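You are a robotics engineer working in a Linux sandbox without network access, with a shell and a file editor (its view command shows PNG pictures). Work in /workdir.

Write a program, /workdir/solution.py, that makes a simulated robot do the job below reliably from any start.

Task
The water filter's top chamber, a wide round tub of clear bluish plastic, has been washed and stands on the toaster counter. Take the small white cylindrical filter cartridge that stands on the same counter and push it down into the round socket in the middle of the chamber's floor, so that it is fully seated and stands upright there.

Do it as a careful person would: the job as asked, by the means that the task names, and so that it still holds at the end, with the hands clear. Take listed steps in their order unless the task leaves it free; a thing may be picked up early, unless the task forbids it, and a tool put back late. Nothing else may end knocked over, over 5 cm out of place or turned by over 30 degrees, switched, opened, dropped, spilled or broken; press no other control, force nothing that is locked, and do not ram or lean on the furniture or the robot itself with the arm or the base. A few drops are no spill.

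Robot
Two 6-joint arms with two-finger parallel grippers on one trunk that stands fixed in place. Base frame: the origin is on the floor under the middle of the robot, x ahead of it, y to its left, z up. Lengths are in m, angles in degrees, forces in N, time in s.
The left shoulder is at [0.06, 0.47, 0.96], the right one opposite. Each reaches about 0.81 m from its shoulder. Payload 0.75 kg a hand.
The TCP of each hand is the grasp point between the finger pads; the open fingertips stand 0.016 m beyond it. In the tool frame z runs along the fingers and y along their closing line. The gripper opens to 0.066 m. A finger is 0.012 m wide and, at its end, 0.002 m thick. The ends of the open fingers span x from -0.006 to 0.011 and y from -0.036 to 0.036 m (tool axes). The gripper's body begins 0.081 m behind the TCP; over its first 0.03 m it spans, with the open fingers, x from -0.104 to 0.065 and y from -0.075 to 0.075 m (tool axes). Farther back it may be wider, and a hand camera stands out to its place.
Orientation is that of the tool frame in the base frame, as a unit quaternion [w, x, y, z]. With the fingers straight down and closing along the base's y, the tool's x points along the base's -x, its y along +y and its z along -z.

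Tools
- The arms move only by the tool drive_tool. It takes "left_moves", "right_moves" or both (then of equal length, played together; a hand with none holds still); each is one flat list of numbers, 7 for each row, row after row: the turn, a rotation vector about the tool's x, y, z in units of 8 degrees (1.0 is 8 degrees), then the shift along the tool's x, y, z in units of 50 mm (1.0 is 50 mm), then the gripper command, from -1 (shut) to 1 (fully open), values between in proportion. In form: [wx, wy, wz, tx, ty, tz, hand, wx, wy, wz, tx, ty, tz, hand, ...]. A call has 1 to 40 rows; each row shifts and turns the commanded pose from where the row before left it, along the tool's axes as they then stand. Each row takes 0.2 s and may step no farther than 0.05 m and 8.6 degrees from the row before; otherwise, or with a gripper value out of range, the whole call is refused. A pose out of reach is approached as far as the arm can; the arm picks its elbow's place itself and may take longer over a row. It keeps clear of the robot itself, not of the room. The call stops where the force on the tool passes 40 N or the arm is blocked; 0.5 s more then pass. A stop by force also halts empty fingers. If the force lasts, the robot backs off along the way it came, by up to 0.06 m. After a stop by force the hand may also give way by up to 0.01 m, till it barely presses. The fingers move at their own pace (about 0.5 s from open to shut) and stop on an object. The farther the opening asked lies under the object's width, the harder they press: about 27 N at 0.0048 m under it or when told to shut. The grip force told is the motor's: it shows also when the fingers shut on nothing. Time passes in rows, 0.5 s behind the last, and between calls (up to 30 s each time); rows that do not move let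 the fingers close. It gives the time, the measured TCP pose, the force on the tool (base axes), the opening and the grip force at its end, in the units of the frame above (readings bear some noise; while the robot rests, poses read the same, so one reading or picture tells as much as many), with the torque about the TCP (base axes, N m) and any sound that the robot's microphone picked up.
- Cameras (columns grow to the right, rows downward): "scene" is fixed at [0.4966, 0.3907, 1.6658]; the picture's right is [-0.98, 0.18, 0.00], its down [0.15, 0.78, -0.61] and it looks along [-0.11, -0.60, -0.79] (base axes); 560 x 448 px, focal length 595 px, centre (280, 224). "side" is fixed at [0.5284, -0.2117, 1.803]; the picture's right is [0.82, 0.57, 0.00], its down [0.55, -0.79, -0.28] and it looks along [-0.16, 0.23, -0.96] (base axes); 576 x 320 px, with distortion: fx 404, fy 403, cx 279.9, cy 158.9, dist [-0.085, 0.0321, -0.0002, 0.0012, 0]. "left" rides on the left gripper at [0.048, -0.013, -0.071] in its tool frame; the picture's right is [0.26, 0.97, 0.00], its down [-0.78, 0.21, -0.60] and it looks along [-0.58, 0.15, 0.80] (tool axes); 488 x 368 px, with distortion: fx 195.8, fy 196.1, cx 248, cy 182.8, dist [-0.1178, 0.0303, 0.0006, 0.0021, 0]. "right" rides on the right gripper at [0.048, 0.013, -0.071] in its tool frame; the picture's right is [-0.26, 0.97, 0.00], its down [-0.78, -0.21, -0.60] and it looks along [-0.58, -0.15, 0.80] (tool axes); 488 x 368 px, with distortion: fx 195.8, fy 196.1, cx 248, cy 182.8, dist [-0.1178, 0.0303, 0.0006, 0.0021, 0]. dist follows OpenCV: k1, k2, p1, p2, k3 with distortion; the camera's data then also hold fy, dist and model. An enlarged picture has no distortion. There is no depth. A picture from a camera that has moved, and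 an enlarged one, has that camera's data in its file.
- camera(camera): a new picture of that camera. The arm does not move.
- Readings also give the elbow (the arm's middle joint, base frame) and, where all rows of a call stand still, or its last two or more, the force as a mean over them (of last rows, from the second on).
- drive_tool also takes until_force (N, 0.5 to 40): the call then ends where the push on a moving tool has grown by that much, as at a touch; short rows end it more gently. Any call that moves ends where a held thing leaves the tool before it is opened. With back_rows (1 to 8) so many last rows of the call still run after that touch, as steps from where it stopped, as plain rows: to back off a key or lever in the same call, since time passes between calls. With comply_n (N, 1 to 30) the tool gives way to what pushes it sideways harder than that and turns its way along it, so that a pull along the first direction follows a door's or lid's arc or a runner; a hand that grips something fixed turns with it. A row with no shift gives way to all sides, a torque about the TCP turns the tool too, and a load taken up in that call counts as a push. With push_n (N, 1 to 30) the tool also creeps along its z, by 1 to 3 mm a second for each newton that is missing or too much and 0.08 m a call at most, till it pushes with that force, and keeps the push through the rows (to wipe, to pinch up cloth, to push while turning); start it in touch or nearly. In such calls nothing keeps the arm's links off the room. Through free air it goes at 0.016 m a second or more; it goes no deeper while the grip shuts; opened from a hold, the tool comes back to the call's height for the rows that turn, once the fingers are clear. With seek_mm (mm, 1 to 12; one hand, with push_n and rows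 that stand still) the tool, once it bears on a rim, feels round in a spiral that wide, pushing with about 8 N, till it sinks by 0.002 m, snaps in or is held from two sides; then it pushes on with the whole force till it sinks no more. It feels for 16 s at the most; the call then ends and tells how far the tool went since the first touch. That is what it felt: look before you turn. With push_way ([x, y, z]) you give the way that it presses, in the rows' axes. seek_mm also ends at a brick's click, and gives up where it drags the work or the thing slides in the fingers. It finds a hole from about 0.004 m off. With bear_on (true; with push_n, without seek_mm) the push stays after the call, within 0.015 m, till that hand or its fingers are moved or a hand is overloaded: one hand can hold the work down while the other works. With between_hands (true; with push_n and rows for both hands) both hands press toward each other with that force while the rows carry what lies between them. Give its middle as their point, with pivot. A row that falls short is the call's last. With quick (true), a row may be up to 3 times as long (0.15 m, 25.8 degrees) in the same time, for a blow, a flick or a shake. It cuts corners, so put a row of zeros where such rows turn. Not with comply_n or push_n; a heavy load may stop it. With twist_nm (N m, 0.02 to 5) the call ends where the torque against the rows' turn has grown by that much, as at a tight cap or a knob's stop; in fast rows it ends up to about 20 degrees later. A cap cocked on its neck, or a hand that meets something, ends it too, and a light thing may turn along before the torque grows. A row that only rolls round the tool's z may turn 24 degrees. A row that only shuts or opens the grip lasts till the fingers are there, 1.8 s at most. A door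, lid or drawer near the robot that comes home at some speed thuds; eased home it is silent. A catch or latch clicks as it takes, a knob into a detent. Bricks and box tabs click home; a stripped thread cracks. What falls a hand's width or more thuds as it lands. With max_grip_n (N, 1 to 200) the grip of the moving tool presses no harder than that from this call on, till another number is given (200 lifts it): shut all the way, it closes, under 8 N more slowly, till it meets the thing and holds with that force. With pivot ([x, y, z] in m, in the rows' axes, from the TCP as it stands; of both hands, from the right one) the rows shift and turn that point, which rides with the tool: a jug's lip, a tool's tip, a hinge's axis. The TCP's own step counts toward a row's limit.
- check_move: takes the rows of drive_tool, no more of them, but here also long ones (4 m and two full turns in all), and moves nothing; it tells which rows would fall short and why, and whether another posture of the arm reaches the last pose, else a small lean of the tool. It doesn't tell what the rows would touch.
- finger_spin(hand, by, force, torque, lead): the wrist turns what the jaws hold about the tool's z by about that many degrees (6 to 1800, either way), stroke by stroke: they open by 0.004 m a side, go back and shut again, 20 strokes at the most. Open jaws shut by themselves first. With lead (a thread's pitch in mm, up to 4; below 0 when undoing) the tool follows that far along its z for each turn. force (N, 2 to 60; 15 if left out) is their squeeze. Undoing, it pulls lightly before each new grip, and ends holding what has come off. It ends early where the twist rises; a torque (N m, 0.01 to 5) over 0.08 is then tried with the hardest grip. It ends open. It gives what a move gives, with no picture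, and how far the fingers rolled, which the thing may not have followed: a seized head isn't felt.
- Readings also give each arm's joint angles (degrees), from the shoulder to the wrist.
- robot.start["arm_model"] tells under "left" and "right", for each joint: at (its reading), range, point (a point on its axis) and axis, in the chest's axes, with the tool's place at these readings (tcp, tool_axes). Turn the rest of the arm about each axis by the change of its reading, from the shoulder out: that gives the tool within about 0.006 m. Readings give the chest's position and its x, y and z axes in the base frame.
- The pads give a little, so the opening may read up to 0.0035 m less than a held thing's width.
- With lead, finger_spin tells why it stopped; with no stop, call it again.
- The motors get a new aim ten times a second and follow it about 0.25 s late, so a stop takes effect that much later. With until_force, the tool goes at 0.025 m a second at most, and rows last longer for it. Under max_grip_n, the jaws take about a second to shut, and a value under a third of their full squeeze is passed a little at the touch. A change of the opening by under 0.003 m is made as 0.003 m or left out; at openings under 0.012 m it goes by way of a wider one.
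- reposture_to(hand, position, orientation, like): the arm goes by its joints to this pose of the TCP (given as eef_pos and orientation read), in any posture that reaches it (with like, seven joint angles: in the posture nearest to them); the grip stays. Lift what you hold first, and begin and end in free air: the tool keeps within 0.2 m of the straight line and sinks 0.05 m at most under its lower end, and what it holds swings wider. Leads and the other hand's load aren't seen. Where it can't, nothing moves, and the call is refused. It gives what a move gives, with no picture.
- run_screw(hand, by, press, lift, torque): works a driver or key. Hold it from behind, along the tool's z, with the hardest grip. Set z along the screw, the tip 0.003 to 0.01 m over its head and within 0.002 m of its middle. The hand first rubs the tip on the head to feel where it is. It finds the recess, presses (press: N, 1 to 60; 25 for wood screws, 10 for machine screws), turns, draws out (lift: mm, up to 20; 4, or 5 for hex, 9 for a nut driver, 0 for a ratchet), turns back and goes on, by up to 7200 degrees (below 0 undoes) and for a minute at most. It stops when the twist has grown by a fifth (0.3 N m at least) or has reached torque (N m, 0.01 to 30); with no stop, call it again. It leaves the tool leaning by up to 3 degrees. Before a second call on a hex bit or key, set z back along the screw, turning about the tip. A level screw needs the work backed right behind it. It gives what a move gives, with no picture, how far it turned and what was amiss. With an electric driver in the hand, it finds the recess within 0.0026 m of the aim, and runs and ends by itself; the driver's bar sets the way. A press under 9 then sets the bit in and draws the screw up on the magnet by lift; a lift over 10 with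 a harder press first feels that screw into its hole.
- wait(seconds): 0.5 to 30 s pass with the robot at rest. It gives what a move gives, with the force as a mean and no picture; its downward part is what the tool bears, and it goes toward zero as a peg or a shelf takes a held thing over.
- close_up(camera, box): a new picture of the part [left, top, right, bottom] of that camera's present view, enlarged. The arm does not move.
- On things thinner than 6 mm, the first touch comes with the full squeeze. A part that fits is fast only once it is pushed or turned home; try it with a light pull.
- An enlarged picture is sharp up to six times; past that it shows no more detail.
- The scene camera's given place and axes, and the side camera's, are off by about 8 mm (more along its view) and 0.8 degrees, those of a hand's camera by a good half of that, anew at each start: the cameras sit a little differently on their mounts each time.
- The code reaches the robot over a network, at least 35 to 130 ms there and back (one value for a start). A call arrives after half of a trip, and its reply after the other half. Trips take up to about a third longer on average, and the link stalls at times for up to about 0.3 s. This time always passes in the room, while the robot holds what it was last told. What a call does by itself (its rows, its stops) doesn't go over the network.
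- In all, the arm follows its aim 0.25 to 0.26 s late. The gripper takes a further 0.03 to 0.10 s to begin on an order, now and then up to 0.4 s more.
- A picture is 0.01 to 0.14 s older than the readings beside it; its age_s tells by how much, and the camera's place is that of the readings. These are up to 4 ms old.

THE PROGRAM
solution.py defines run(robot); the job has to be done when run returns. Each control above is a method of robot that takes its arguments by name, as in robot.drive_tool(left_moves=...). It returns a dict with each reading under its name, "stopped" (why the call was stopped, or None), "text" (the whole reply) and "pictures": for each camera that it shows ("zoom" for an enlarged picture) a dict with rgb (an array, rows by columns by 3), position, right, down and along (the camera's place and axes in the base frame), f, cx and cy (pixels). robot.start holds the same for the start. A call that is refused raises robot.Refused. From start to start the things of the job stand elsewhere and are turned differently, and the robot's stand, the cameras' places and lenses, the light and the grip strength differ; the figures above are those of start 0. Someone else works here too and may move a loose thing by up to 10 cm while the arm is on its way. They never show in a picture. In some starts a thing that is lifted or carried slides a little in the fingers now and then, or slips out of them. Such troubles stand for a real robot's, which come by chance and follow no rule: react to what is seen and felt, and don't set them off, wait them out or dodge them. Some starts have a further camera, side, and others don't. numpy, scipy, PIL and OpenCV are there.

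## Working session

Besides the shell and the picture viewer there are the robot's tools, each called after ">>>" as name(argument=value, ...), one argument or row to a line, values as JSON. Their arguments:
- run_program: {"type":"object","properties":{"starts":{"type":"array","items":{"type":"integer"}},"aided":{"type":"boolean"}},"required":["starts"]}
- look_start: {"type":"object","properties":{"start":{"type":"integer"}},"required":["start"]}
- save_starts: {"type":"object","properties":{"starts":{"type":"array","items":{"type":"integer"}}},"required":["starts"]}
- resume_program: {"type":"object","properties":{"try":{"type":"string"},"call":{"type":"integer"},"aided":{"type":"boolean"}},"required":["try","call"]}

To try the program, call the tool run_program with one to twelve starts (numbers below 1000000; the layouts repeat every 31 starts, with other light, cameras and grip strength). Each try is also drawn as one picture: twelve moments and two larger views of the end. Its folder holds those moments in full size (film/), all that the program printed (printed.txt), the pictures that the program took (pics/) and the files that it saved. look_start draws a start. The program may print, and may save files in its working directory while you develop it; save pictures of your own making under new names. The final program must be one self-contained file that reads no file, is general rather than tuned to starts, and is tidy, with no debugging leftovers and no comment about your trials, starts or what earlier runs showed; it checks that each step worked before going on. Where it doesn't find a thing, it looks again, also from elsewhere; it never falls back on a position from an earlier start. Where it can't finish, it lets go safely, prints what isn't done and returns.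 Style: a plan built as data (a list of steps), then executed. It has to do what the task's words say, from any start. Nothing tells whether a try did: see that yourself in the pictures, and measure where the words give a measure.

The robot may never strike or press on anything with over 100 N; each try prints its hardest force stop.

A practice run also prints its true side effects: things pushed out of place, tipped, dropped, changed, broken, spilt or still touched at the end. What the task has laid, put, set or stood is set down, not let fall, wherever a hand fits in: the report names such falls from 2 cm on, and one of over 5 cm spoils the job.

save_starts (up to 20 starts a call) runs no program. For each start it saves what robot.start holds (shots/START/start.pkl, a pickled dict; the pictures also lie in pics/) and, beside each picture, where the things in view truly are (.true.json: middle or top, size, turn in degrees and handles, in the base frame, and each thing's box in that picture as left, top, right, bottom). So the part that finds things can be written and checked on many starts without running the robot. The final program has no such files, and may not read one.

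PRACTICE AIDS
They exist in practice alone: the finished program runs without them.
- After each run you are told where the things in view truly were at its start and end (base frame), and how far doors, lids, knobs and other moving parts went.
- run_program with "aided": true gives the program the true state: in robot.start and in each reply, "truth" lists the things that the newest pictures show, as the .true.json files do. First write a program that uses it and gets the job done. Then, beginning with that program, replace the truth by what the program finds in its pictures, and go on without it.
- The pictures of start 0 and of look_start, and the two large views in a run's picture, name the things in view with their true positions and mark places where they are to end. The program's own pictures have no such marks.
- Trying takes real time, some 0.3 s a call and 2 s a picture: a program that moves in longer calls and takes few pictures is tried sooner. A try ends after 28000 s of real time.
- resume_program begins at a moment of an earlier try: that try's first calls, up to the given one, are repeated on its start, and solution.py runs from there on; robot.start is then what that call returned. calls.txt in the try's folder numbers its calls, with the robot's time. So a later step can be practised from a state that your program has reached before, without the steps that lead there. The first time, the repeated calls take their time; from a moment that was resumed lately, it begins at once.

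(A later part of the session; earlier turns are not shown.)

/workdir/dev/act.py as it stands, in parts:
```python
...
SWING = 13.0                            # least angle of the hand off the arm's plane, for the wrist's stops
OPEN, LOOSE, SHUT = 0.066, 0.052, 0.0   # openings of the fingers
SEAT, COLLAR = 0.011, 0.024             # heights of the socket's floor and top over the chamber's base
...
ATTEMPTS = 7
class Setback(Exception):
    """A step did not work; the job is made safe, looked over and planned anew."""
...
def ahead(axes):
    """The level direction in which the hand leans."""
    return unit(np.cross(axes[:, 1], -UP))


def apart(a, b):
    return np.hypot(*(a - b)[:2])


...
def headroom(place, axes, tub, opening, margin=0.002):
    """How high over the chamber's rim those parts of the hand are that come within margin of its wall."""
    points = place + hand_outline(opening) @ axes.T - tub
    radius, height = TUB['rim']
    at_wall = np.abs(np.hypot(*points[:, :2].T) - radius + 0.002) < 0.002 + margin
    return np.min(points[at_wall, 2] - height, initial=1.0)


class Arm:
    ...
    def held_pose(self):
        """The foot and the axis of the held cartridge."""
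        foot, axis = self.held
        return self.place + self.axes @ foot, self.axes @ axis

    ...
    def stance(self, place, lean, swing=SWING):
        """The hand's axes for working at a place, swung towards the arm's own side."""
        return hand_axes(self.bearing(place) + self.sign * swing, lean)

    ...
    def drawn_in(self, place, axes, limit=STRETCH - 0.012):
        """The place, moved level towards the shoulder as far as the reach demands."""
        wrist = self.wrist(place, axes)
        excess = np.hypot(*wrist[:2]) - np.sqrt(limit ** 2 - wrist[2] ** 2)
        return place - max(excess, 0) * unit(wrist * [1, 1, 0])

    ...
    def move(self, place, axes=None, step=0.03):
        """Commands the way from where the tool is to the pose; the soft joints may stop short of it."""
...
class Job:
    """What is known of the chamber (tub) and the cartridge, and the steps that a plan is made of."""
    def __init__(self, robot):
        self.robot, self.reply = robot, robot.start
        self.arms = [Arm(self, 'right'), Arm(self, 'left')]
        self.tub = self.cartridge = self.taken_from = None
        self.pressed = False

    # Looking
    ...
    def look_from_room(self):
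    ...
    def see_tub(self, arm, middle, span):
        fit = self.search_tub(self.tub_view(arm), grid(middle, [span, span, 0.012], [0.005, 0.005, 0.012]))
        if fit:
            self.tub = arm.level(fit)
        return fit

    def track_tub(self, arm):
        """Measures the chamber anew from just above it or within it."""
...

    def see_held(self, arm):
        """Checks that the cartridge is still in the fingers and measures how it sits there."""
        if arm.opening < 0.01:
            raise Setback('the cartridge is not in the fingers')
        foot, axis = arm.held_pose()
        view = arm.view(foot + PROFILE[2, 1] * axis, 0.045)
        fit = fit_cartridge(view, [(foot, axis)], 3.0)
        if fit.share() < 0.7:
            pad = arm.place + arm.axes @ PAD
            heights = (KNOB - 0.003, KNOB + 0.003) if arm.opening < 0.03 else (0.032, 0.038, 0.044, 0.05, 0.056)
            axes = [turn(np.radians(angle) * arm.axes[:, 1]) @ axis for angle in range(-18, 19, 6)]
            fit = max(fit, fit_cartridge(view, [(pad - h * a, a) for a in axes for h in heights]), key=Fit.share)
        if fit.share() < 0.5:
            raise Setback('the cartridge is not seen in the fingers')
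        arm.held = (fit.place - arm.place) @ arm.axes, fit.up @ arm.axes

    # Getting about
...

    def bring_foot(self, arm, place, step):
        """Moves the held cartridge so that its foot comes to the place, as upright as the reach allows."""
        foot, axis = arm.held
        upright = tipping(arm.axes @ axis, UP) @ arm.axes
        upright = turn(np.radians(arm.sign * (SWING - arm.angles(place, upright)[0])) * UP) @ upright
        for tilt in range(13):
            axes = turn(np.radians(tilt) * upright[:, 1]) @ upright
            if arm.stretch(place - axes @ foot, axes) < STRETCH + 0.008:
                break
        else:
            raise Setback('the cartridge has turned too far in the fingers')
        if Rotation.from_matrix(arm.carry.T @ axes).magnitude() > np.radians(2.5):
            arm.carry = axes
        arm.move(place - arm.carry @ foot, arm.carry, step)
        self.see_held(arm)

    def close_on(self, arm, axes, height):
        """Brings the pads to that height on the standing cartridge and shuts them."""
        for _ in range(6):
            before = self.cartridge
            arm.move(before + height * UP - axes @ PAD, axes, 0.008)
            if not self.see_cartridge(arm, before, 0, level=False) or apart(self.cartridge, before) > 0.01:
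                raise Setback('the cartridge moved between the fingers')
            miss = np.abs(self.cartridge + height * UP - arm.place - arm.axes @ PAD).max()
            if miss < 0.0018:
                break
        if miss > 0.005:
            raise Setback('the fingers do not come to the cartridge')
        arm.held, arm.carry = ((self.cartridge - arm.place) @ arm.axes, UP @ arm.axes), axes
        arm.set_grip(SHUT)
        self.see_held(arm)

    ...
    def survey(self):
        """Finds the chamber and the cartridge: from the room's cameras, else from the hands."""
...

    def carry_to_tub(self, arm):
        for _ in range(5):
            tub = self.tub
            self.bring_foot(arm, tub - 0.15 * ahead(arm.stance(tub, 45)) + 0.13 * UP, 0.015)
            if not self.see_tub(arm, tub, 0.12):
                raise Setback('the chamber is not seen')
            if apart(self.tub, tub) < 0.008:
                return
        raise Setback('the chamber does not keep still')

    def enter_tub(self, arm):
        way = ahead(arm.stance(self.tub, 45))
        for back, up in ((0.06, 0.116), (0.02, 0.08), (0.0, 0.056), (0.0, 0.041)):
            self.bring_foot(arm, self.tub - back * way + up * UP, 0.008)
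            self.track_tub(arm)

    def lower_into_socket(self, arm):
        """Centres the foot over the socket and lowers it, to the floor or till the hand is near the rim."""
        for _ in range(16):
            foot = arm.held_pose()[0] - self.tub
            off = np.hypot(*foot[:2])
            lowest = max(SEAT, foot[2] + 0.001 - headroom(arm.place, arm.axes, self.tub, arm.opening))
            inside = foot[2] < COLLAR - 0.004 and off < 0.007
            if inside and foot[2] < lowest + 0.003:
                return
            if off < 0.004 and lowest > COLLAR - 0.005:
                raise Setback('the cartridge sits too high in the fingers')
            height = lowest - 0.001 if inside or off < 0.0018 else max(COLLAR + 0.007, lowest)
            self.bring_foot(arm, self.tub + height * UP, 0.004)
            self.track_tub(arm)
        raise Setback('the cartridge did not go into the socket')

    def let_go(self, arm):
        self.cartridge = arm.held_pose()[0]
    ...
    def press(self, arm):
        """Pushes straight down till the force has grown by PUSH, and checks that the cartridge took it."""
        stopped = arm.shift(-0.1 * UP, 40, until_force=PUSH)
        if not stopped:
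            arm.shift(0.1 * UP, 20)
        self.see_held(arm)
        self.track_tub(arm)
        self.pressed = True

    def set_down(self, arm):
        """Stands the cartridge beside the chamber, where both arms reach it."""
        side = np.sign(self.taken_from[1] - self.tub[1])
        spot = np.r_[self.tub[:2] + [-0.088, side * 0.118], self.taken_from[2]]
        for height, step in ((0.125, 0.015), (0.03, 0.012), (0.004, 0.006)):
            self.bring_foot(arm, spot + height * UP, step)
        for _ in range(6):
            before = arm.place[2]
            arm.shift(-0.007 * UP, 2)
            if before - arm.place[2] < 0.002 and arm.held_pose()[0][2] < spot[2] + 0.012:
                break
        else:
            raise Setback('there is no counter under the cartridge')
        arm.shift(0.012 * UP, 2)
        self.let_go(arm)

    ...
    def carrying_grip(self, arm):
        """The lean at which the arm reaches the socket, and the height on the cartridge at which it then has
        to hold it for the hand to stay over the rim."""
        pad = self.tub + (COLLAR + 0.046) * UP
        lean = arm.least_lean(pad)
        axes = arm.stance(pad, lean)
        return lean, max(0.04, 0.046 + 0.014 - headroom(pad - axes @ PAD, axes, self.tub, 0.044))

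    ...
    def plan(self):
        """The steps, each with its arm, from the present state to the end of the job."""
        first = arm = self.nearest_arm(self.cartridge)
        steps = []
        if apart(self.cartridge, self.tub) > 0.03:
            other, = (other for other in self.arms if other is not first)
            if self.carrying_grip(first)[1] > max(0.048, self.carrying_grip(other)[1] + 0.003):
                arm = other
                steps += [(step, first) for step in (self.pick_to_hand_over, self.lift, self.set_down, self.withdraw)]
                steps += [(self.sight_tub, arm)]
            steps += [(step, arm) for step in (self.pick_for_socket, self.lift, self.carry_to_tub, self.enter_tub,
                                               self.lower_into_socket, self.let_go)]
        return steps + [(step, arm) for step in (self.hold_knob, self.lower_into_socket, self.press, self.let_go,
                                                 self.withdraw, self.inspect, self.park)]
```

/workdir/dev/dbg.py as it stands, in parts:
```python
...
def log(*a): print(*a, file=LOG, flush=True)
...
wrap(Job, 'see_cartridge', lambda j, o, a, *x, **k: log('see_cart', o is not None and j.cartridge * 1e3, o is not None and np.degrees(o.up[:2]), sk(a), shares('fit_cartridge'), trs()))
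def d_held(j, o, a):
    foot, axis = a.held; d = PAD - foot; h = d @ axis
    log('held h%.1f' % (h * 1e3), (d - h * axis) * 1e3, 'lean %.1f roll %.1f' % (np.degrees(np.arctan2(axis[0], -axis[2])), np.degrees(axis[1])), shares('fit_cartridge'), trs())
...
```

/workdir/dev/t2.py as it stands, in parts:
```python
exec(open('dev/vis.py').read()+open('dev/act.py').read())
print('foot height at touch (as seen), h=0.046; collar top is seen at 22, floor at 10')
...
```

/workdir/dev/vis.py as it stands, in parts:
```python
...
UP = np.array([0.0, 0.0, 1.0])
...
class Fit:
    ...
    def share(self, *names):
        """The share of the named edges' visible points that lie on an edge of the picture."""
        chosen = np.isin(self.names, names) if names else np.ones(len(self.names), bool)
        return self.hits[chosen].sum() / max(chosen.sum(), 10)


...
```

>>> resume_program(
  try="017_start1",
  call=83,
  aided=true,
)

```text
start 1: the program ran to its end; ended at 94 s after 16 calls; force stops 1, the hardest at 40 N; side effects: none; picture: runs/020_start1/film.png
truly, at the start (base frame, m): new filter cartridge middle [0.588, -0.281, 0.947], turned 131.0 degrees; filter cartridge socket top [0.56, 0.01, 0.918], turned 180.0 degrees; microwave popcorn button middle [0.58, 0.377, 1.045], slid to -0.0 (shut 0.0, open 0.002); microwave one minute button middle [0.58, 0.377, 1.021], slid to -0.0 (shut 0.0, open 0.002); microwave four minute button middle [0.58, 0.377, 0.998], slid to -0.0 (shut 0.0, open 0.002); microwave plus ten seconds button middle [0.58, 0.377, 0.974], slid to -0.0 (shut 0.0, open 0.002); microwave door middle [0.592, 0.594, 0.995], turned to 0.0 degrees (shut 0.0, open 92.0)
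truly, at the end (base frame, m): new filter cartridge middle [0.561, 0.008, 0.955], turned 155.0 degrees; filter cartridge socket top [0.56, 0.01, 0.918], turned 180.0 degrees; filter top chamber middle [0.56, 0.01, 0.955], turned 180.0 degrees; toaster cancel button middle [0.701, 0.166, 0.995], slid to -0.0 (shut 0.0, open 0.002); toaster shade dial middle [0.697, 0.202, 0.96], turned to 100.0 degrees (shut 0.0, open 200.0); cutlery drawer middle [0.629, -0.048, 0.75], slid to 0.0 (shut 0.0, open 0.417); microwave popcorn button middle [0.58, 0.377, 1.045], slid to -0.0 (shut 0.0, open 0.002); microwave one minute button middle [0.58, 0.377, 1.021], slid to -0.0 (shut 0.0, open 0.002); toaster lever middle [0.787, 0.202, 1.027], slid to -0.0 (shut 0.0, open 0.055); microwave four minute button middle [0.58, 0.377, 0.998], slid to -0.0 (shut 0.0, open 0.002); microwave six minute button middle [0.58, 0.325, 0.998], slid to -0.0 (shut 0.0, open 0.002); microwave plus sixty seconds button middle [0.58, 0.325, 0.974], slid to -0.0 (shut 0.0, open 0.002); microwave plus ten seconds button middle [0.58, 0.377, 0.974], slid to -0.0 (shut 0.0, open 0.002); microwave start button middle [0.58, 0.325, 0.946], slid to -0.0 (shut 0.0, open 0.002); lid middle [0.86, 0.082, 0.956], turned -175.0 degrees; microwave plus thirty seconds button middle [0.58, 0.351, 0.974], slid to -0.0 (shut 0.0, open 0.002)
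truly, parts that move: microwave popcorn button slides from 0 (shut) to 2 (open) mm: -0 at the start, -0 to -0 on the way, -0 at the end; microwave one minute button slides from 0 (shut) to 2 (open) mm: -0 at the start, -0 to -0 on the way, -0 at the end; microwave four minute button slides from 0 (shut) to 2 (open) mm: -0 at the start, -0 to -0 on the way, -0 at the end; microwave plus ten seconds button slides from 0 (shut) to 2 (open) mm: -0 at the start, -0 to -0 on the way, -0 at the end; microwave door turns from 0 (shut) to 92 (open) degrees: 0 at the start, 0 to 0 on the way, 0 at the end; toaster cancel button slides from 0 (shut) to 2 (open) mm: -0 at the start, -0 to -0 on the way, -0 at the end; toaster shade dial turns from 0 (shut) to 200 (open) degrees: 100 at the start, 100 to 100 on the way, 100 at the end; cutlery drawer slides from 0 (shut) to 417 (open) mm: 0 at the start, 0 to 0 on the way, 0 at the end
```

```bash
cd /workdir; grep -v '^  drive' runs/020_start1/log.txt | cut -c1-230
```

```text
START [15.2 17.   9.4] [-0.25, 0.26, -0.18]
PUSH 0 [-0.1 -0.1  0.1] fw -0.1 [12.7 43.5 -3.7] [ 8.3 10.   8.2] [-0.1, -0.3, 0.03] TRUE c [561.  11. 956.] tilt 0 c-k [1. 1. 9.] [560.  10. 955.] None
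PUSH 1 [-0.8 -0.9  0.2] fw -1.1 [12.6 43.3 -3.8] [7.9 7.7 9. ] [0.17, -0.7, 0.15] TRUE c [560.  11. 956.] tilt 0 c-k [0. 1. 9.] [560.  10. 955.] None
PUSH 2 [-2.4 -2.1  0.2] fw -3.1 [12.3 43.  -3.4] [ 7.5  7.7 13.8] [0.06, -0.68, 0.16] TRUE c [559.  10. 956.] tilt 0 c-k [-1.  0.  9.] [560.  10. 955.] None
PUSH 3 [-3.5 -3.3  0.5] fw -4.7 [12.7 42.7 -3.4] [ -9.4 -11.5   9.8] [0.26, -0.8, 0.22] TRUE c [558.   9. 956.] tilt 0 c-k [-2. -1.  9.] [560.  10. 955.] None
PUSH 4 [-4.  -3.5  0.6] fw -5.2 [12.4 42.6 -3.4] [-10.1 -11.5  12.8] [0.16, -0.95, 0.18] TRUE c [558.   8. 956.] tilt 0 c-k [-2. -2.  9.] [560.  10. 955.] None
PUSH 5 [-3.6 -3.3  0.3] fw -4.8 [12.5 42.6 -3.3] [-1.1 -0.6 -1.4] [-0.07, 0.03, -0.03] TRUE c [558.   8. 956.] tilt 0 c-k [-2. -2.  9.] [560.  10. 955.] stopped in row 3 (right hand): the force on the tool passed its limit at 40 N
```

```bash
cd /workdir; python3 - <<'E'
s=open('dev/act.py').read()
def rep(a,b):
    global s
    assert s.count(a)==1,(s.count(a),a)
    s=s.replace(a,b)
def method(name,new):
    global s
    a=s.index("    def %s("%name)
    ends=[i for i in (s.find("\n    def ",a+5),s.find("\n    # ",a+5),s.find("\n    @",a+5),s.find("\n\nclass",a+5),s.find("\n\ndef ",a+5)) if i>0]
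    b=min(ends) if ends else len(s)
    s=s[:a]+new.strip('\n')+'\n'+s[b:]
rep("0.066, 0.052, 0.0 ","0.066, 0.058, 0.0 ")
rep("""        if fit.share() < 0.5:
            raise Setback('the cartridge is not seen in the fingers')
        arm.held = (fit.place - arm.place) @ arm.axes, fit.up @ arm.axes
""","""        if fit.share() > 0.5:
            arm.held = (fit.place - arm.place) @ arm.axes, fit.up @ arm.axes
        elif must:
            raise Setback('the cartridge is not seen in the fingers')
""")
rep("def see_held(self, arm):","def see_held(self, arm, must=True):")
rep("""        if arm.opening < 0.01:
            raise""","""        if arm.opening < 0.01:
            arm.held = self.cartridge = None
            raise""")
rep("def bring_foot(self, arm, place, step):","def bring_foot(self, arm, place, step, most_tilt=11):")
rep("for tilt in range(13):","for tilt in range(most_tilt + 1):")
rep("""        arm.move(place - arm.carry @ foot, arm.carry, step)
        self.see_held(arm)
""","""        arm.move(place - arm.carry @ foot, arm.carry, step)
""")
method('carry_to_tub','''
    def carry_to_tub(self, arm):
        """Carries the cartridge to the chamber's near side and measures the chamber from there."""
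        for _ in range(5):
            tub = self.tub
            axes = arm.stance(tub, 48)
            arm.move(arm.drawn_in(tub - 0.14 * ahead(axes) + 0.185 * UP, axes), axes, 0.015)
            self.see_held(arm, must=False)
            if not self.see_tub(arm, tub, 0.12):
                self.tub = None
                self.look_from_room()
                self.tub = tub if self.tub is None else self.tub
            elif apart(self.tub, tub) < 0.01:
                return
        raise Setback('the chamber is not seen standing still')
''')
method('enter_tub','''
    def enter_tub(self, arm):
        way = ahead(arm.stance(self.tub, 45))
        for back, up in ((0.06, 0.116), (0.02, 0.08), (0.0, 0.056), (0.0, 0.042)):
            self.guide_foot(arm, up * UP - back * way, 0.008)
''')
rep("""    def close_on(self""","""    def guide_foot(self, arm, place, step):
        \"\"\"Moves the foot to a place counted from the chamber's base, and measures both anew.\"\"\"
        self.bring_foot(arm, self.tub + place, step)
        self.see_held(arm)
        self.track_tub(arm)

    def close_on(self""")
method('lower_into_socket','''
    def lower_into_socket(self, arm):
        """Centres the foot over the socket and lowers it, to the floor or till the hand is near the rim."""
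        for _ in range(20):
            foot = arm.held_pose()[0] - self.tub
            off = np.hypot(*foot[:2])
            lowest = max(SEAT, foot[2] + 0.001 - headroom(arm.place, arm.axes, self.tub, arm.opening))
            inside = foot[2] < COLLAR - 0.003 and off < 0.007
            if inside and foot[2] < lowest + 0.003:
                return
            if off < 0.004 and lowest > COLLAR - 0.004:
                raise Setback('the cartridge sits too high in the fingers')
            centred = off < 0.002 and foot[2] < COLLAR + 0.012
            height = max(lowest - 0.001, foot[2] - 0.014) if inside or centred else COLLAR + 0.006
            self.guide_foot(arm, height * UP, 0.004)
        raise Setback('the cartridge did not go into the socket')
''')
rep("""            self.bring_foot(arm, spot + height * UP, step)
""","""            self.bring_foot(arm, spot + height * UP, step, 22)
            self.see_held(arm, must=False)
""")
rep("0.046 + 0.014 - headroom(","0.046 + 0.013 - headroom(")
rep("""        self.pressed = True
""","")
rep("""        self.pressed = False
""","")
rep("""        return steps + [(step, arm) for step in (self.hold_knob, self.lower_into_socket, self.press, self.let_go,
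                                                 self.withdraw, self.inspect, self.park)]
""","""        return steps + [(step, arm) for step in (self.hold_knob, self.lower_into_socket, self.press, self.let_go,
                                                 self.withdraw, self.inspect, self.park)]

    def clearing_plan(self):
        \"\"\"The steps that put down what a hand still holds and take the hands up.\"\"\"
        steps = []
        for arm in self.arms:
            if arm.held and arm.opening < 0.01:
                arm.held = None
            if arm.held:
                foot = arm.held_pose()[0] - self.tub
                stands = foot[2] < (COLLAR - 0.003 if np.hypot(*foot[:2]) < 0.007 else 0.008)
                steps += [(step, arm) for step in ([self.let_go] if stands else [self.rise, self.carry_to_tub, self.set_down])]
            steps += [(self.withdraw, arm)]
        return steps


def execute(plan):
    for step, arm in plan:
        step(arm)


def run(robot):
    job = Job(robot)
    for attempt in range(ATTEMPTS):
        try:
            if attempt:
                execute(job.clearing_plan())
                job.cartridge = None
            job.survey()
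            execute(job.plan())
            print('Done: the cartridge is pressed home and stands upright in the socket.')
            return
        except (Setback, robot.Refused) as setback:
            print(f'Setback: {setback}.')
    print('Not done: the cartridge is not seated in the socket.')
""")
open('dev/act.py','w').write(s)
s=open('dev/dbg.py').read()
s=s.replace("def d_held(j, o, a):","def d_held(j, o, a, *x, **k):")
open('dev/dbg.py','w').write(s)
E
cat > dev/build.sh <<'E'
#!/bin/sh
# build.sh [python statements to append before the wrapper]
cd /workdir; { cat dev/vis.py dev/act.py; echo; echo "$1"; cat dev/dbg.py; } > solution.py; python3 -c "import ast;ast.parse(open('solution.py').read())"
E
cat > dev/sum.sh <<'E'
#!/bin/sh
# sum.sh 021 : short account of the runs
for d in /workdir/runs/$1_start*; do echo "## $(basename $d): $(grep -h '^== done' $d/log.txt | awk '{printf "%s%s ", substr($3,1,5), ($3=="pick"? "("substr($6,1,1)","$7","substr($8,1,5)")":"")}' | sed 's/sight //g; s/withd //g; s/surve //g') t=$(grep -h '^== done' $d/log.txt | tail -1 | awk '{print $5}')"
grep -h 'SETBACK\|Error\|Refused' $d/log.txt | cut -c1-150; grep -h 'stopped in' $d/log.txt | sed 's/ q \[[^]]*\]//' | cut -c1-170; done
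E
chmod +x dev/*.sh; dev/build.sh "PUSH = 10.0"
```

```text
(no output)
```

>>> run_program(
  starts=[0,2,3,5,7,9],
  aided=true,
)

```text
start 0: the program ran to its end; ended at 144 s after 125 calls; force stops 1, the hardest at 40 N; side effects: none; picture: runs/021_start0/film.png
truly, at the start (base frame, m): new filter cartridge middle [0.488, -0.163, 0.947], turned -91.0 degrees; filter cartridge socket top [0.56, 0.06, 0.918], turned 180.0 degrees; filter top chamber middle [0.56, 0.06, 0.955], turned 180.0 degrees
truly, at the end (base frame, m): new filter cartridge middle [0.474, -0.058, 0.947], turned -81.0 degrees; filter cartridge socket top [0.561, 0.06, 0.918], turned 180.0 degrees; filter top chamber middle [0.561, 0.06, 0.955], turned 180.0 degrees; microwave popcorn button middle [0.58, 0.427, 1.045], slid to -0.0 (shut 0.0, open 0.002); microwave potato button middle [0.58, 0.401, 1.045], slid to -0.0 (shut 0.0, open 0.002); microwave drink button middle [0.58, 0.375, 1.045], slid to -0.0 (shut 0.0, open 0.002); microwave one minute button middle [0.58, 0.427, 1.021], slid to -0.0 (shut 0.0, open 0.002); microwave two minute button middle [0.58, 0.401, 1.021], slid to -0.0 (shut 0.0, open 0.002); microwave three minute button middle [0.58, 0.375, 1.021], slid to -0.0 (shut 0.0, open 0.002); microwave four minute button middle [0.58, 0.427, 0.998], slid to -0.0 (shut 0.0, open 0.002); microwave five minute button middle [0.58, 0.401, 0.998], slid to -0.0 (shut 0.0, open 0.002); microwave six minute button middle [0.58, 0.375, 0.998], slid to -0.0 (shut 0.0, open 0.002); microwave plus ten seconds button middle [0.58, 0.427, 0.974], slid to -0.0 (shut 0.0, open 0.002); microwave plus thirty seconds button middle [0.58, 0.401, 0.974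], slid to -0.0 (shut 0.0, open 0.002); microwave plus sixty seconds button middle [0.58, 0.375, 0.974], slid to -0.0 (shut 0.0, open 0.002); microwave stop button middle [0.58, 0.427, 0.946], slid to -0.0 (shut 0.0, open 0.002)
truly, parts that move: microwave popcorn button slides from 0 (shut) to 2 (open) mm: -0 at the start, -0 to -0 on the way, -0 at the end; microwave one minute button slides from 0 (shut) to 2 (open) mm: -0 at the start, -0 to -0 on the way, -0 at the end; microwave door turns from 0 (shut) to 92 (open) degrees: 0 at the start, 0 to 0 on the way, 0 at the end; microwave door release button slides from 0 (shut) to 2 (open) mm: -0 at the start, -0 to -0 on the way, -0 at the end; toaster cancel button slides from 0 (shut) to 2 (open) mm: -0 at the start, -0 to -0 on the way, -0 at the end; toaster shade dial turns from 0 (shut) to 200 (open) degrees: 100 at the start, 100 to 100 on the way, 100 at the end; cutlery drawer slides from 0 (shut) to 417 (open) mm: 0 at the start, 0 to 0 on the way, 0 at the end; microwave potato button slides from 0 (shut) to 2 (open) mm: -0 at the start, -0 to -0 on the way, -0 at the end
Setback: the left arm was stopped: stopped in row 1 (left hand): the force on the tool passed its limit at 40 N (the readings are from after the stop); the commanded pose is now the measured one.
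Setback: the cartridge cannot be reached.
Setback: the cartridge cannot be reached.
Setback: the cartridge cannot be reached.
Setback: the cartridge cannot be reached.
Setback: the cartridge cannot be reached.
Setback: the cartridge cannot be reached.
Not done: the cartridge is not seated in the socket.

start 2: the program ran to its end; ended at 102 s after 93 calls; force stops 1, the hardest at 40 N; side effects: none; picture: runs/021_start2/film.png
truly, at the start (base frame, m): new filter cartridge middle [0.614, -0.17, 0.947], turned -64.0 degrees; filter cartridge socket top [0.56, 0.01, 0.918], turned 180.0 degrees; filter top chamber middle [0.56, 0.01, 0.955], turned 180.0 degrees
truly, at the end (base frame, m): new filter cartridge middle [0.561, 0.007, 0.955], turned -33.0 degrees; filter cartridge socket top [0.56, 0.01, 0.918], turned -180.0 degrees; microwave door middle [0.592, 0.594, 0.995], turned to 0.0 degrees (shut 0.0, open 92.0); microwave door release button middle [0.58, 0.351, 0.895], slid to -0.0 (shut 0.0, open 0.002)
truly, parts that move: microwave door turns from 0 (shut) to 92 (open) degrees: 0 at the start, 0 to 0 on the way, 0 at the end; microwave door release button slides from 0 (shut) to 2 (open) mm: -0 at the start, -0 to -0 on the way, -0 at the end; toaster cancel button slides from 0 (shut) to 2 (open) mm: -0 at the start, -0 to -0 on the way, -0 at the end; toaster shade dial turns from 0 (shut) to 200 (open) degrees: 100 at the start, 100 to 100 on the way, 100 at the end; microwave six minute button slides from 0 (shut) to 2 (open) mm: -0 at the start, -0 to -0 on the way, -0 at the end; microwave plus thirty seconds button slides from 0 (shut) to 2 (open) mm: -0 at the start, -0 to -0 on the way, -0 at the end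; microwave plus sixty seconds button slides from 0 (shut) to 2 (open) mm: -0 at the start, -0 to -0 on the way, -0 at the end; microwave stop button slides from 0 (shut) to 2 (open) mm: -0 at the start, -0 to -0 on the way, -0 at the end
Setback: the right arm was stopped: stopped in row 1 (right hand): the force on the tool passed its limit at 40 N (the readings are from after the stop); the commanded pose is now the measured one.
Done: the cartridge is pressed home and stands upright in the socket.

start 3: the program ran to its end; ended at 97 s after 99 calls; force stops 0; side effects: none; picture: runs/021_start3/film.png
truly, at the start (base frame, m): new filter cartridge middle [0.468, -0.134, 0.947], turned 79.0 degrees; filter cartridge socket top [0.56, 0.01, 0.918], turned 180.0 degrees; filter top chamber middle [0.56, 0.01, 0.955], turned 180.0 degrees; microwave three minute button middle [0.58, 0.325, 1.021], slid to -0.0 (shut 0.0, open 0.002); microwave six minute button middle [0.58, 0.325, 0.998], slid to -0.0 (shut 0.0, open 0.002); microwave plus sixty seconds button middle [0.58, 0.325, 0.974], slid to -0.0 (shut 0.0, open 0.002); microwave start button middle [0.58, 0.325, 0.946], slid to -0.0 (shut 0.0, open 0.002)
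truly, at the end (base frame, m): new filter cartridge middle [0.559, 0.009, 0.955], turned 111.0 degrees; filter cartridge socket top [0.56, 0.01, 0.918], turned 180.0 degrees; microwave three minute button middle [0.58, 0.325, 1.021], slid to -0.0 (shut 0.0, open 0.002); microwave six minute button middle [0.58, 0.325, 0.998], slid to -0.0 (shut 0.0, open 0.002); microwave plus sixty seconds button middle [0.58, 0.325, 0.974], slid to -0.0 (shut 0.0, open 0.002); microwave door middle [0.592, 0.594, 0.995], turned to 0.0 degrees (shut 0.0, open 92.0); microwave start button middle [0.58, 0.325, 0.946], slid to -0.0 (shut 0.0, open 0.002); microwave door release button middle [0.58, 0.351, 0.895], slid to -0.0 (shut 0.0, open 0.002)
truly, parts that move: microwave three minute button slides from 0 (shut) to 2 (open) mm: -0 at the start, -0 to -0 on the way, -0 at the end; microwave six minute button slides from 0 (shut) to 2 (open) mm: -0 at the start, -0 to -0 on the way, -0 at the end; microwave plus sixty seconds button slides from 0 (shut) to 2 (open) mm: -0 at the start, -0 to -0 on the way, -0 at the end; microwave start button slides from 0 (shut) to 2 (open) mm: -0 at the start, -0 to -0 on the way, -0 at the end; microwave door turns from 0 (shut) to 92 (open) degrees: 0 at the start, 0 to 0 on the way, 0 at the end; microwave door release button slides from 0 (shut) to 2 (open) mm: -0 at the start, -0 to -0 on the way, -0 at the end; toaster cancel button slides from 0 (shut) to 2 (open) mm: -0 at the start, -0 to -0 on the way, -0 at the end; toaster shade dial turns from 0 (shut) to 200 (open) degrees: 100 at the start, 100 to 100 on the way, 100 at the end
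Done: the cartridge is pressed home and stands upright in the socket.

start 5: the program ran to its end; ended at 275 s after 249 calls; force stops 3, the hardest at 40 N; side effects: none; picture: runs/021_start5/film.png
truly, at the start (base frame, m): new filter cartridge middle [0.681, -0.155, 0.947], turned -147.0 degrees; filter cartridge socket top [0.66, 0.11, 0.918], turned 180.0 degrees; filter top chamber middle [0.66, 0.11, 0.955], turned 180.0 degrees
truly, at the end (base frame, m): new filter cartridge middle [0.662, 0.112, 0.955], turned -101.0 degrees; filter cartridge socket top [0.66, 0.11, 0.918], turned 180.0 degrees
truly, parts that move: toaster cancel button slides from 0 (shut) to 2 (open) mm: -0 at the start, -0 to -0 on the way, -0 at the end; microwave two minute button slides from 0 (shut) to 2 (open) mm: -0 at the start, -0 to -0 on the way, -0 at the end; microwave three minute button slides from 0 (shut) to 2 (open) mm: -0 at the start, -0 to -0 on the way, -0 at the end; microwave five minute button slides from 0 (shut) to 2 (open) mm: -0 at the start, -0 to -0 on the way, -0 at the end; microwave four minute button slides from 0 (shut) to 2 (open) mm: -0 at the start, -0 to -0 on the way, -0 at the end; microwave six minute button slides from 0 (shut) to 2 (open) mm: -0 at the start, -0 to -0 on the way, -0 at the end; microwave plus thirty seconds button slides from 0 (shut) to 2 (open) mm: -0 at the start, -0 to -0 on the way, -0 at the end; microwave plus ten seconds button slides from 0 (shut) to 2 (open) mm: -0 at the start, -0 to -0 on the way, -0 at the end
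Setback: the fingers do not come to the cartridge.
Setback: the cartridge cannot be reached.
Setback: the left arm was stopped: stopped in row 4 (left hand): the force on the tool passed its limit at 40 N (the readings are from after the stop); the commanded pose is now the measured one.
Setback: the left arm was stopped: stopped in row 4 (left hand): the force on the tool passed its limit at 40 N (the readings are from after the stop); the commanded pose is now the measured one.
Setback: the left arm was stopped: stopped in row 4 (left hand): the force on the tool passed its limit at 40 N (the readings are from after the stop); the commanded pose is now the measured one.
Done: the cartridge is pressed home and stands upright in the socket.

start 7: the program ran to its end; ended at 137 s after 128 calls; force stops 2, the hardest at 40 N; side effects: none; picture: runs/021_start7/film.png
truly, at the start (base frame, m): new filter cartridge middle [0.569, -0.171, 0.947], turned 4.0 degrees; filter cartridge socket top [0.56, 0.01, 0.918], turned 180.0 degrees; filter top chamber middle [0.56, 0.01, 0.955], turned 180.0 degrees; microwave drink button middle [0.58, 0.325, 1.045], slid to -0.0 (shut 0.0, open 0.002)
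truly, at the end (base frame, m): new filter cartridge middle [0.561, 0.008, 0.955], turned 75.0 degrees; filter cartridge socket top [0.56, 0.01, 0.918], turned 180.0 degrees; filter top chamber middle [0.56, 0.01, 0.955], turned 180.0 degrees; microwave popcorn button middle [0.58, 0.377, 1.045], slid to -0.0 (shut 0.0, open 0.002); microwave potato button middle [0.58, 0.351, 1.045], slid to -0.0 (shut 0.0, open 0.002); microwave one minute button middle [0.58, 0.377, 1.021], slid to -0.0 (shut 0.0, open 0.002); microwave two minute button middle [0.58, 0.351, 1.021], slid to -0.0 (shut 0.0, open 0.002); microwave drink button middle [0.58, 0.325, 1.045], slid to -0.0 (shut 0.0, open 0.002); microwave four minute button middle [0.58, 0.377, 0.998], slid to -0.0 (shut 0.0, open 0.002); microwave three minute button middle [0.58, 0.325, 1.021], slid to -0.0 (shut 0.0, open 0.002); microwave five minute button middle [0.58, 0.351, 0.998], slid to -0.0 (shut 0.0, open 0.002); microwave plus ten seconds button middle [0.58, 0.377, 0.974], slid to -0.0 (shut 0.0, open 0.002); microwave six minute button middle [0.58, 0.325, 0.998], slid to -0.0 (shut 0.0, open 0.002); microwave plus thirty seconds button middle [0.58, 0.351, 0.974], slid to -0.0 (shut 0.0, open 0.002); microwave plus sixty seconds button middle [0.58, 0.325, 0.974], slid to -0.0 (shut 0.0, open 0.002); microwave stop button middle [0.58, 0.377, 0.946], slid to -0.0 (shut 0.0, open 0.002)
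truly, parts that move: microwave drink button slides from 0 (shut) to 2 (open) mm: -0 at the start, -0 to -0 on the way, -0 at the end; toaster cancel button slides from 0 (shut) to 2 (open) mm: -0 at the start, -0 to -0 on the way, -0 at the end; microwave door turns from 0 (shut) to 92 (open) degrees: 0 at the start, 0 to 0 on the way, 0 at the end; microwave door release button slides from 0 (shut) to 2 (open) mm: -0 at the start, -0 to -0 on the way, -0 at the end; cutlery drawer slides from 0 (shut) to 417 (open) mm: 0 at the start, 0 to 0 on the way, 0 at the end; toaster shade dial turns from 0 (shut) to 200 (open) degrees: 100 at the start, 100 to 100 on the way, 100 at the end; microwave plus sixty seconds button slides from 0 (shut) to 2 (open) mm: -0 at the start, -0 to -0 on the way, -0 at the end; microwave start button slides from 0 (shut) to 2 (open) mm: -0 at the start, -0 to -0 on the way, -0 at the end
Setback: the cartridge has turned too far in the fingers.
Setback: the right arm was stopped: stopped in row 4 (right hand): the force on the tool passed its limit at 40 N (the readings are from after the stop); the commanded pose is now the measured one.
Setback: the right arm was stopped: stopped in row 2 (right hand): the force on the tool passed its limit at 40 N (the readings are from after the stop); the commanded pose is now the measured one.
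Setback: the cartridge cannot be reached.
Setback: the cartridge cannot be reached.
Setback: the cartridge cannot be reached.
Setback: the cartridge cannot be reached.
Not done: the cartridge is not seated in the socket.

start 9: the program ran to its end; ended at 236 s after 208 calls; force stops 4, the hardest at 40 N; side effects: none; picture: runs/021_start9/film.png
truly, at the start (base frame, m): new filter cartridge middle [0.588, -0.188, 0.947], turned 149.0 degrees; filter cartridge socket top [0.61, 0.01, 0.918], turned 180.0 degrees; microwave popcorn button middle [0.63, 0.377, 1.045], slid to -0.0 (shut 0.0, open 0.002); microwave one minute button middle [0.63, 0.377, 1.021], slid to -0.0 (shut 0.0, open 0.002); microwave potato button middle [0.63, 0.351, 1.045], slid to -0.0 (shut 0.0, open 0.002); microwave two minute button middle [0.63, 0.351, 1.021], slid to -0.0 (shut 0.0, open 0.002); microwave four minute button middle [0.63, 0.377, 0.998], slid to -0.0 (shut 0.0, open 0.002); microwave drink button middle [0.63, 0.325, 1.045], slid to -0.0 (shut 0.0, open 0.002); microwave five minute button middle [0.63, 0.351, 0.998], slid to -0.0 (shut 0.0, open 0.002); microwave three minute button middle [0.63, 0.325, 1.021], slid to -0.0 (shut 0.0, open 0.002); microwave plus ten seconds button middle [0.63, 0.377, 0.974], slid to -0.0 (shut 0.0, open 0.002); microwave six minute button middle [0.63, 0.325, 0.998], slid to -0.0 (shut 0.0, open 0.002); microwave plus thirty seconds button middle [0.63, 0.351, 0.974], slid to -0.0 (shut 0.0, open 0.002); microwave door middle [0.642, 0.594, 0.995], turned to 0.0 degrees (shut 0.0, open 92.0); microwave stop button middle [0.63, 0.377, 0.946], slid to -0.0 (shut 0.0, open 0.002); microwave plus sixty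 seconds button middle [0.63, 0.325, 0.974], slid to -0.0 (shut 0.0, open 0.002)
truly, at the end (base frame, m): new filter cartridge middle [0.535, -0.106, 0.947], turned -158.0 degrees; filter cartridge socket top [0.615, 0.014, 0.918], turned 179.0 degrees; filter top chamber middle [0.615, 0.014, 0.955], turned 179.0 degrees; cutlery drawer middle [0.679, -0.048, 0.75], slid to 0.0 (shut 0.0, open 0.417); microwave popcorn button middle [0.63, 0.377, 1.045], slid to -0.0 (shut 0.0, open 0.002); toaster shade dial middle [0.747, 0.202, 0.96], turned to 100.0 degrees (shut 0.0, open 200.0); microwave potato button middle [0.63, 0.351, 1.045], slid to -0.0 (shut 0.0, open 0.002); microwave one minute button middle [0.63, 0.377, 1.021], slid to -0.0 (shut 0.0, open 0.002); microwave drink button middle [0.63, 0.325, 1.045], slid to -0.0 (shut 0.0, open 0.002); microwave two minute button middle [0.63, 0.351, 1.021], slid to -0.0 (shut 0.0, open 0.002); microwave four minute button middle [0.63, 0.377, 0.998], slid to -0.0 (shut 0.0, open 0.002); microwave three minute button middle [0.63, 0.325, 1.021], slid to -0.0 (shut 0.0, open 0.002); microwave five minute button middle [0.63, 0.351, 0.998], slid to -0.0 (shut 0.0, open 0.002); microwave plus ten seconds button middle [0.63, 0.377, 0.974], slid to -0.0 (shut 0.0, open 0.002); microwave six minute button middle [0.63, 0.325, 0.998], slid to -0.0 (shut 0.0, open 0.002); microwave plus thirty seconds button middle [0.63, 0.351, 0.974], slid to -0.0 (shut 0.0, open 0.002)
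truly, parts that move: microwave popcorn button slides from 0 (shut) to 2 (open) mm: -0 at the start, -0 to -0 on the way, -0 at the end; microwave one minute button slides from 0 (shut) to 2 (open) mm: -0 at the start, -0 to -0 on the way, -0 at the end; microwave potato button slides from 0 (shut) to 2 (open) mm: -0 at the start, -0 to -0 on the way, -0 at the end; microwave two minute button slides from 0 (shut) to 2 (open) mm: -0 at the start, -0 to -0 on the way, -0 at the end; microwave four minute button slides from 0 (shut) to 2 (open) mm: -0 at the start, -0 to -0 on the way, -0 at the end; microwave drink button slides from 0 (shut) to 2 (open) mm: -0 at the start, -0 to -0 on the way, -0 at the end; microwave five minute button slides from 0 (shut) to 2 (open) mm: -0 at the start, -0 to -0 on the way, -0 at the end; microwave three minute button slides from 0 (shut) to 2 (open) mm: -0 at the start, -0 to -0 on the way, -0 at the end
Setback: the cartridge cannot be reached.
Setback: the cartridge sits too high in the fingers.
Setback: the left arm was stopped: stopped in row 4 (left hand): the force on the tool passed its limit at 40 N (the readings are from after the stop); the commanded pose is now the measured one.
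Setback: the left arm was stopped: stopped in row 4 (left hand): the force on the tool passed its limit at 40 N (the readings are from after the stop); the commanded pose is now the measured one.
Setback: the left arm was stopped: stopped in row 4 (left hand): the force on the tool passed its limit at 40 N (the readings are from after the stop); the commanded pose is now the measured one.
Setback: the left arm was stopped: stopped in row 3 (left hand): the force on the tool passed its limit at 40 N (the readings are from after the stop); the commanded pose is now the measured one.
Setback: the fingers do not come to the cartridge.
Not done: the cartridge is not seated in the socket.
```

```bash
cd /workdir; dev/sum.sh 021
```

```text
## 021_start0: pick(r,45,0.04) lift let_g set_d pick(l,40,0.04) lift carry let_g set_d  t=143.5
!! SETBACK /carry_to_tub the left arm was stopped: stopped in row 1 (left hand): the force on the tool passed its limit at 40 N (the readings are from
!! SETBACK /pick the cartridge cannot be reached
!! SETBACK /pick the cartridge cannot be reached
!! SETBACK /pick the cartridge cannot be reached
!! SETBACK /pick the cartridge cannot be reached
!! SETBACK /pick the cartridge cannot be reached
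!! SETBACK /pick the cartridge cannot be reached
  drive l n10 t88.5 [ 447.8  -15.7 1087.5] [36.2 40.4 -0.2] D592 F [-16.8, 28.2, -13.6] w41.5 stopped in row 1 (left hand): the force on the tool passed its limit at 40 N
!! SETBACK /carry_to_tub the left arm was stopped: stopped in row 1 (left hand): the force on the tool passed its limit at 40 N (the readings are from after the stop); th
## 021_start2: pick(r,44,0.042) lift carry enter let_g hold_ lower press let_g inspe  t=98.1
!! SETBACK /lower_into_socket the right arm was stopped: stopped in row 1 (right hand): the force on the tool passed its limit at 40 N (the readings a
  drive r n1 t47.3 [557.5   7.7 960.3] [12.8 38.4 -0.7] D593 F [-22.5, -23.5, -7.1] w40.7 stopped in row 1 (right hand): the force on the tool passed its limit at 40 N (t
!! SETBACK /lower_into_socket the right arm was stopped: stopped in row 1 (right hand): the force on the tool passed its limit at 40 N (the readings are from after the st
  drive l n40 t89.9 [556.   10.9 992. ] [13.4 40.9 -0. ] D582 F [17.0, -19.1, 8.1] w21.8 stopped in row 3 (left hand): the force on the tool changed by as much as was ask
## 021_start3: pick(r,42,0.04) lift carry enter lower let_g hold_ lower press let_g inspe  t=92.0
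  drive r n40 t82.5 [555.5   7.1 993.8] [13.2 44.2  0.5] D582 F [17.0, 20.7, 8.5] w20.8 stopped in row 3 (right hand): the force on the tool changed by as much as was ask
## 021_start5: pick(r,45,0.04) lift let_g set_d pick(r,45,0.04) lift let_g set_d pick(l,46,0.046) lift carry enter lower let_g hold_ lower press let_g hold_ lower press let_g inspe  t=271.2
!! SETBACK /pick the fingers do not come to the cartridge
!! SETBACK /pick the cartridge cannot be reached
!! SETBACK /withdraw the left arm was stopped: stopped in row 4 (left hand): the force on the tool passed its limit at 40 N (the readings are from aft
!! SETBACK /withdraw the left arm was stopped: stopped in row 4 (left hand): the force on the tool passed its limit at 40 N (the readings are from aft
!! SETBACK /withdraw the left arm was stopped: stopped in row 4 (left hand): the force on the tool passed its limit at 40 N (the readings are from aft
  drive l n40 t221.6 [657.2 113.3 990.8] [13.2 45.1 -0.1] D586 F [-21.2, 12.8, -6.9] w20.6 stopped in row 3 (left hand): the force on the tool changed by as much as was a
  drive l n8 t225.8 [ 648.9  117.3 1026.2] [13.5 43.7  0.3] D593 F [-28.4, 17.8, -8.7] w57.7 stopped in row 4 (left hand): the force on the tool passed its limit at 40 N 
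!! SETBACK /withdraw the left arm was stopped: stopped in row 4 (left hand): the force on the tool passed its limit at 40 N (the readings are from after the stop); the co
  drive l n9 t228.1 [ 642.8  120.7 1019.7] [13.5 42.   0.8] D590 F [-26.7, 18.9, -9.2] w57.7 stopped in row 4 (left hand): the force on the tool passed its limit at 40 N 
!! SETBACK /withdraw the left arm was stopped: stopped in row 4 (left hand): the force on the tool passed its limit at 40 N (the readings are from after the stop); the co
  drive l n8 t231.5 [ 635.9  124.  1027.4] [13.6 40.6  1.3] D591 F [-28.6, 18.2, -9.8] w57.7 stopped in row 4 (left hand): the force on the tool passed its limit at 40 N 
!! SETBACK /withdraw the left arm was stopped: stopped in row 4 (left hand): the force on the tool passed its limit at 40 N (the readings are from after the stop); the co
  drive l n40 t263.6 [657.1 114.1 991.7] [12.5 48.1 -0.4] D574 F [-6.4, 3.9, -1.0] w20.2 stopped in row 16 (left hand): the force on the tool changed by as much as was as
## 021_start7: pick(r,42,0.04) lift carry carry let_g set_d pick(r,42,0.04) lift carry let_g  t=136.6
!! SETBACK /enter_tub the cartridge has turned too far in the fingers
!! SETBACK  the right arm was stopped: stopped in row 4 (right hand): the force on the tool passed its limit at 40 N (the readings are from after the 
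!! SETBACK /enter_tub the right arm was stopped: stopped in row 2 (right hand): the force on the tool passed its limit at 40 N (the readings are from 
!! SETBACK /pick the cartridge cannot be reached
!! SETBACK /pick the cartridge cannot be reached
!! SETBACK /pick the cartridge cannot be reached
!! SETBACK /pick the cartridge cannot be reached
  drive r n7 t48.3 [ 525.2   -5.6 1044.2] [13.2 35.9  0.6] D590 F [-22.2, -24.4, -12.8] w42.4 stopped in row 4 (right hand): the force on the tool passed its limit at 40 
!! SETBACK  the right arm was stopped: stopped in row 4 (right hand): the force on the tool passed its limit at 40 N (the readings are from after the stop); the commanded
  drive r n2 t109.5 [551.2  10.5 993. ] [12.8 36.9  0. ] D596 F [-23.7, -26.4, -9.5] w42.4 stopped in row 2 (right hand): the force on the tool passed its limit at 40 N (
!! SETBACK /enter_tub the right arm was stopped: stopped in row 2 (right hand): the force on the tool passed its limit at 40 N (the readings are from after the stop); the
## 021_start9: pick(r,45,0.04) lift let_g set_d pick(r,45,0.04) lift let_g set_d pick(l,49,0.049) lift carry enter carry let_g set_d  t=218.8
!! SETBACK /pick the cartridge cannot be reached
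!! SETBACK /lower_into_socket the cartridge sits too high in the fingers
!! SETBACK  the left arm was stopped: stopped in row 4 (left hand): the force on the tool passed its limit at 40 N (the readings are from after the st
!! SETBACK  the left arm was stopped: stopped in row 4 (left hand): the force on the tool passed its limit at 40 N (the readings are from after the st
!! SETBACK  the left arm was stopped: stopped in row 4 (left hand): the force on the tool passed its limit at 40 N (the readings are from after the st
!! SETBACK  the left arm was stopped: stopped in row 3 (left hand): the force on the tool passed its limit at 40 N (the readings are from after the st
!! SETBACK /pick the fingers do not come to the cartridge
  drive l n9 t173.4 [ 601.2   22.6 1026.8] [12.6 46.7  0.7] D595 F [-23.8, 22.1, -10.2] w41.0 stopped in row 4 (left hand): the force on the tool passed its limit at 40 N
!! SETBACK  the left arm was stopped: stopped in row 4 (left hand): the force on the tool passed its limit at 40 N (the readings are from after the stop); the commanded p
  drive l n9 t176.7 [ 596.6   26.4 1024.3] [12.7 44.5  1.1] D595 F [-9.2, 8.2, -0.7] w41.0 stopped in row 4 (left hand): the force on the tool passed its limit at 40 N (t
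!! SETBACK  the left arm was stopped: stopped in row 4 (left hand): the force on the tool passed its limit at 40 N (the readings are from after the stop); the commanded p
  drive l n9 t180.0 [ 590.2   31.7 1024.5] [12.8 42.2  1.7] D595 F [-22.9, 21.3, -8.8] w41.0 stopped in row 4 (left hand): the force on the tool passed its limit at 40 N 
!! SETBACK  the left arm was stopped: stopped in row 4 (left hand): the force on the tool passed its limit at 40 N (the readings are from after the stop); the commanded p
  drive l n9 t183.2 [ 585.1   35.5 1020.9] [12.7 40.   2.1] D595 F [-24.6, 21.9, -10.6] w41.0 stopped in row 3 (left hand): the force on the tool passed its limit at 40 N
!! SETBACK  the left arm was stopped: stopped in row 3 (left hand): the force on the tool passed its limit at 40 N (the readings are from after the stop); the commanded p
```

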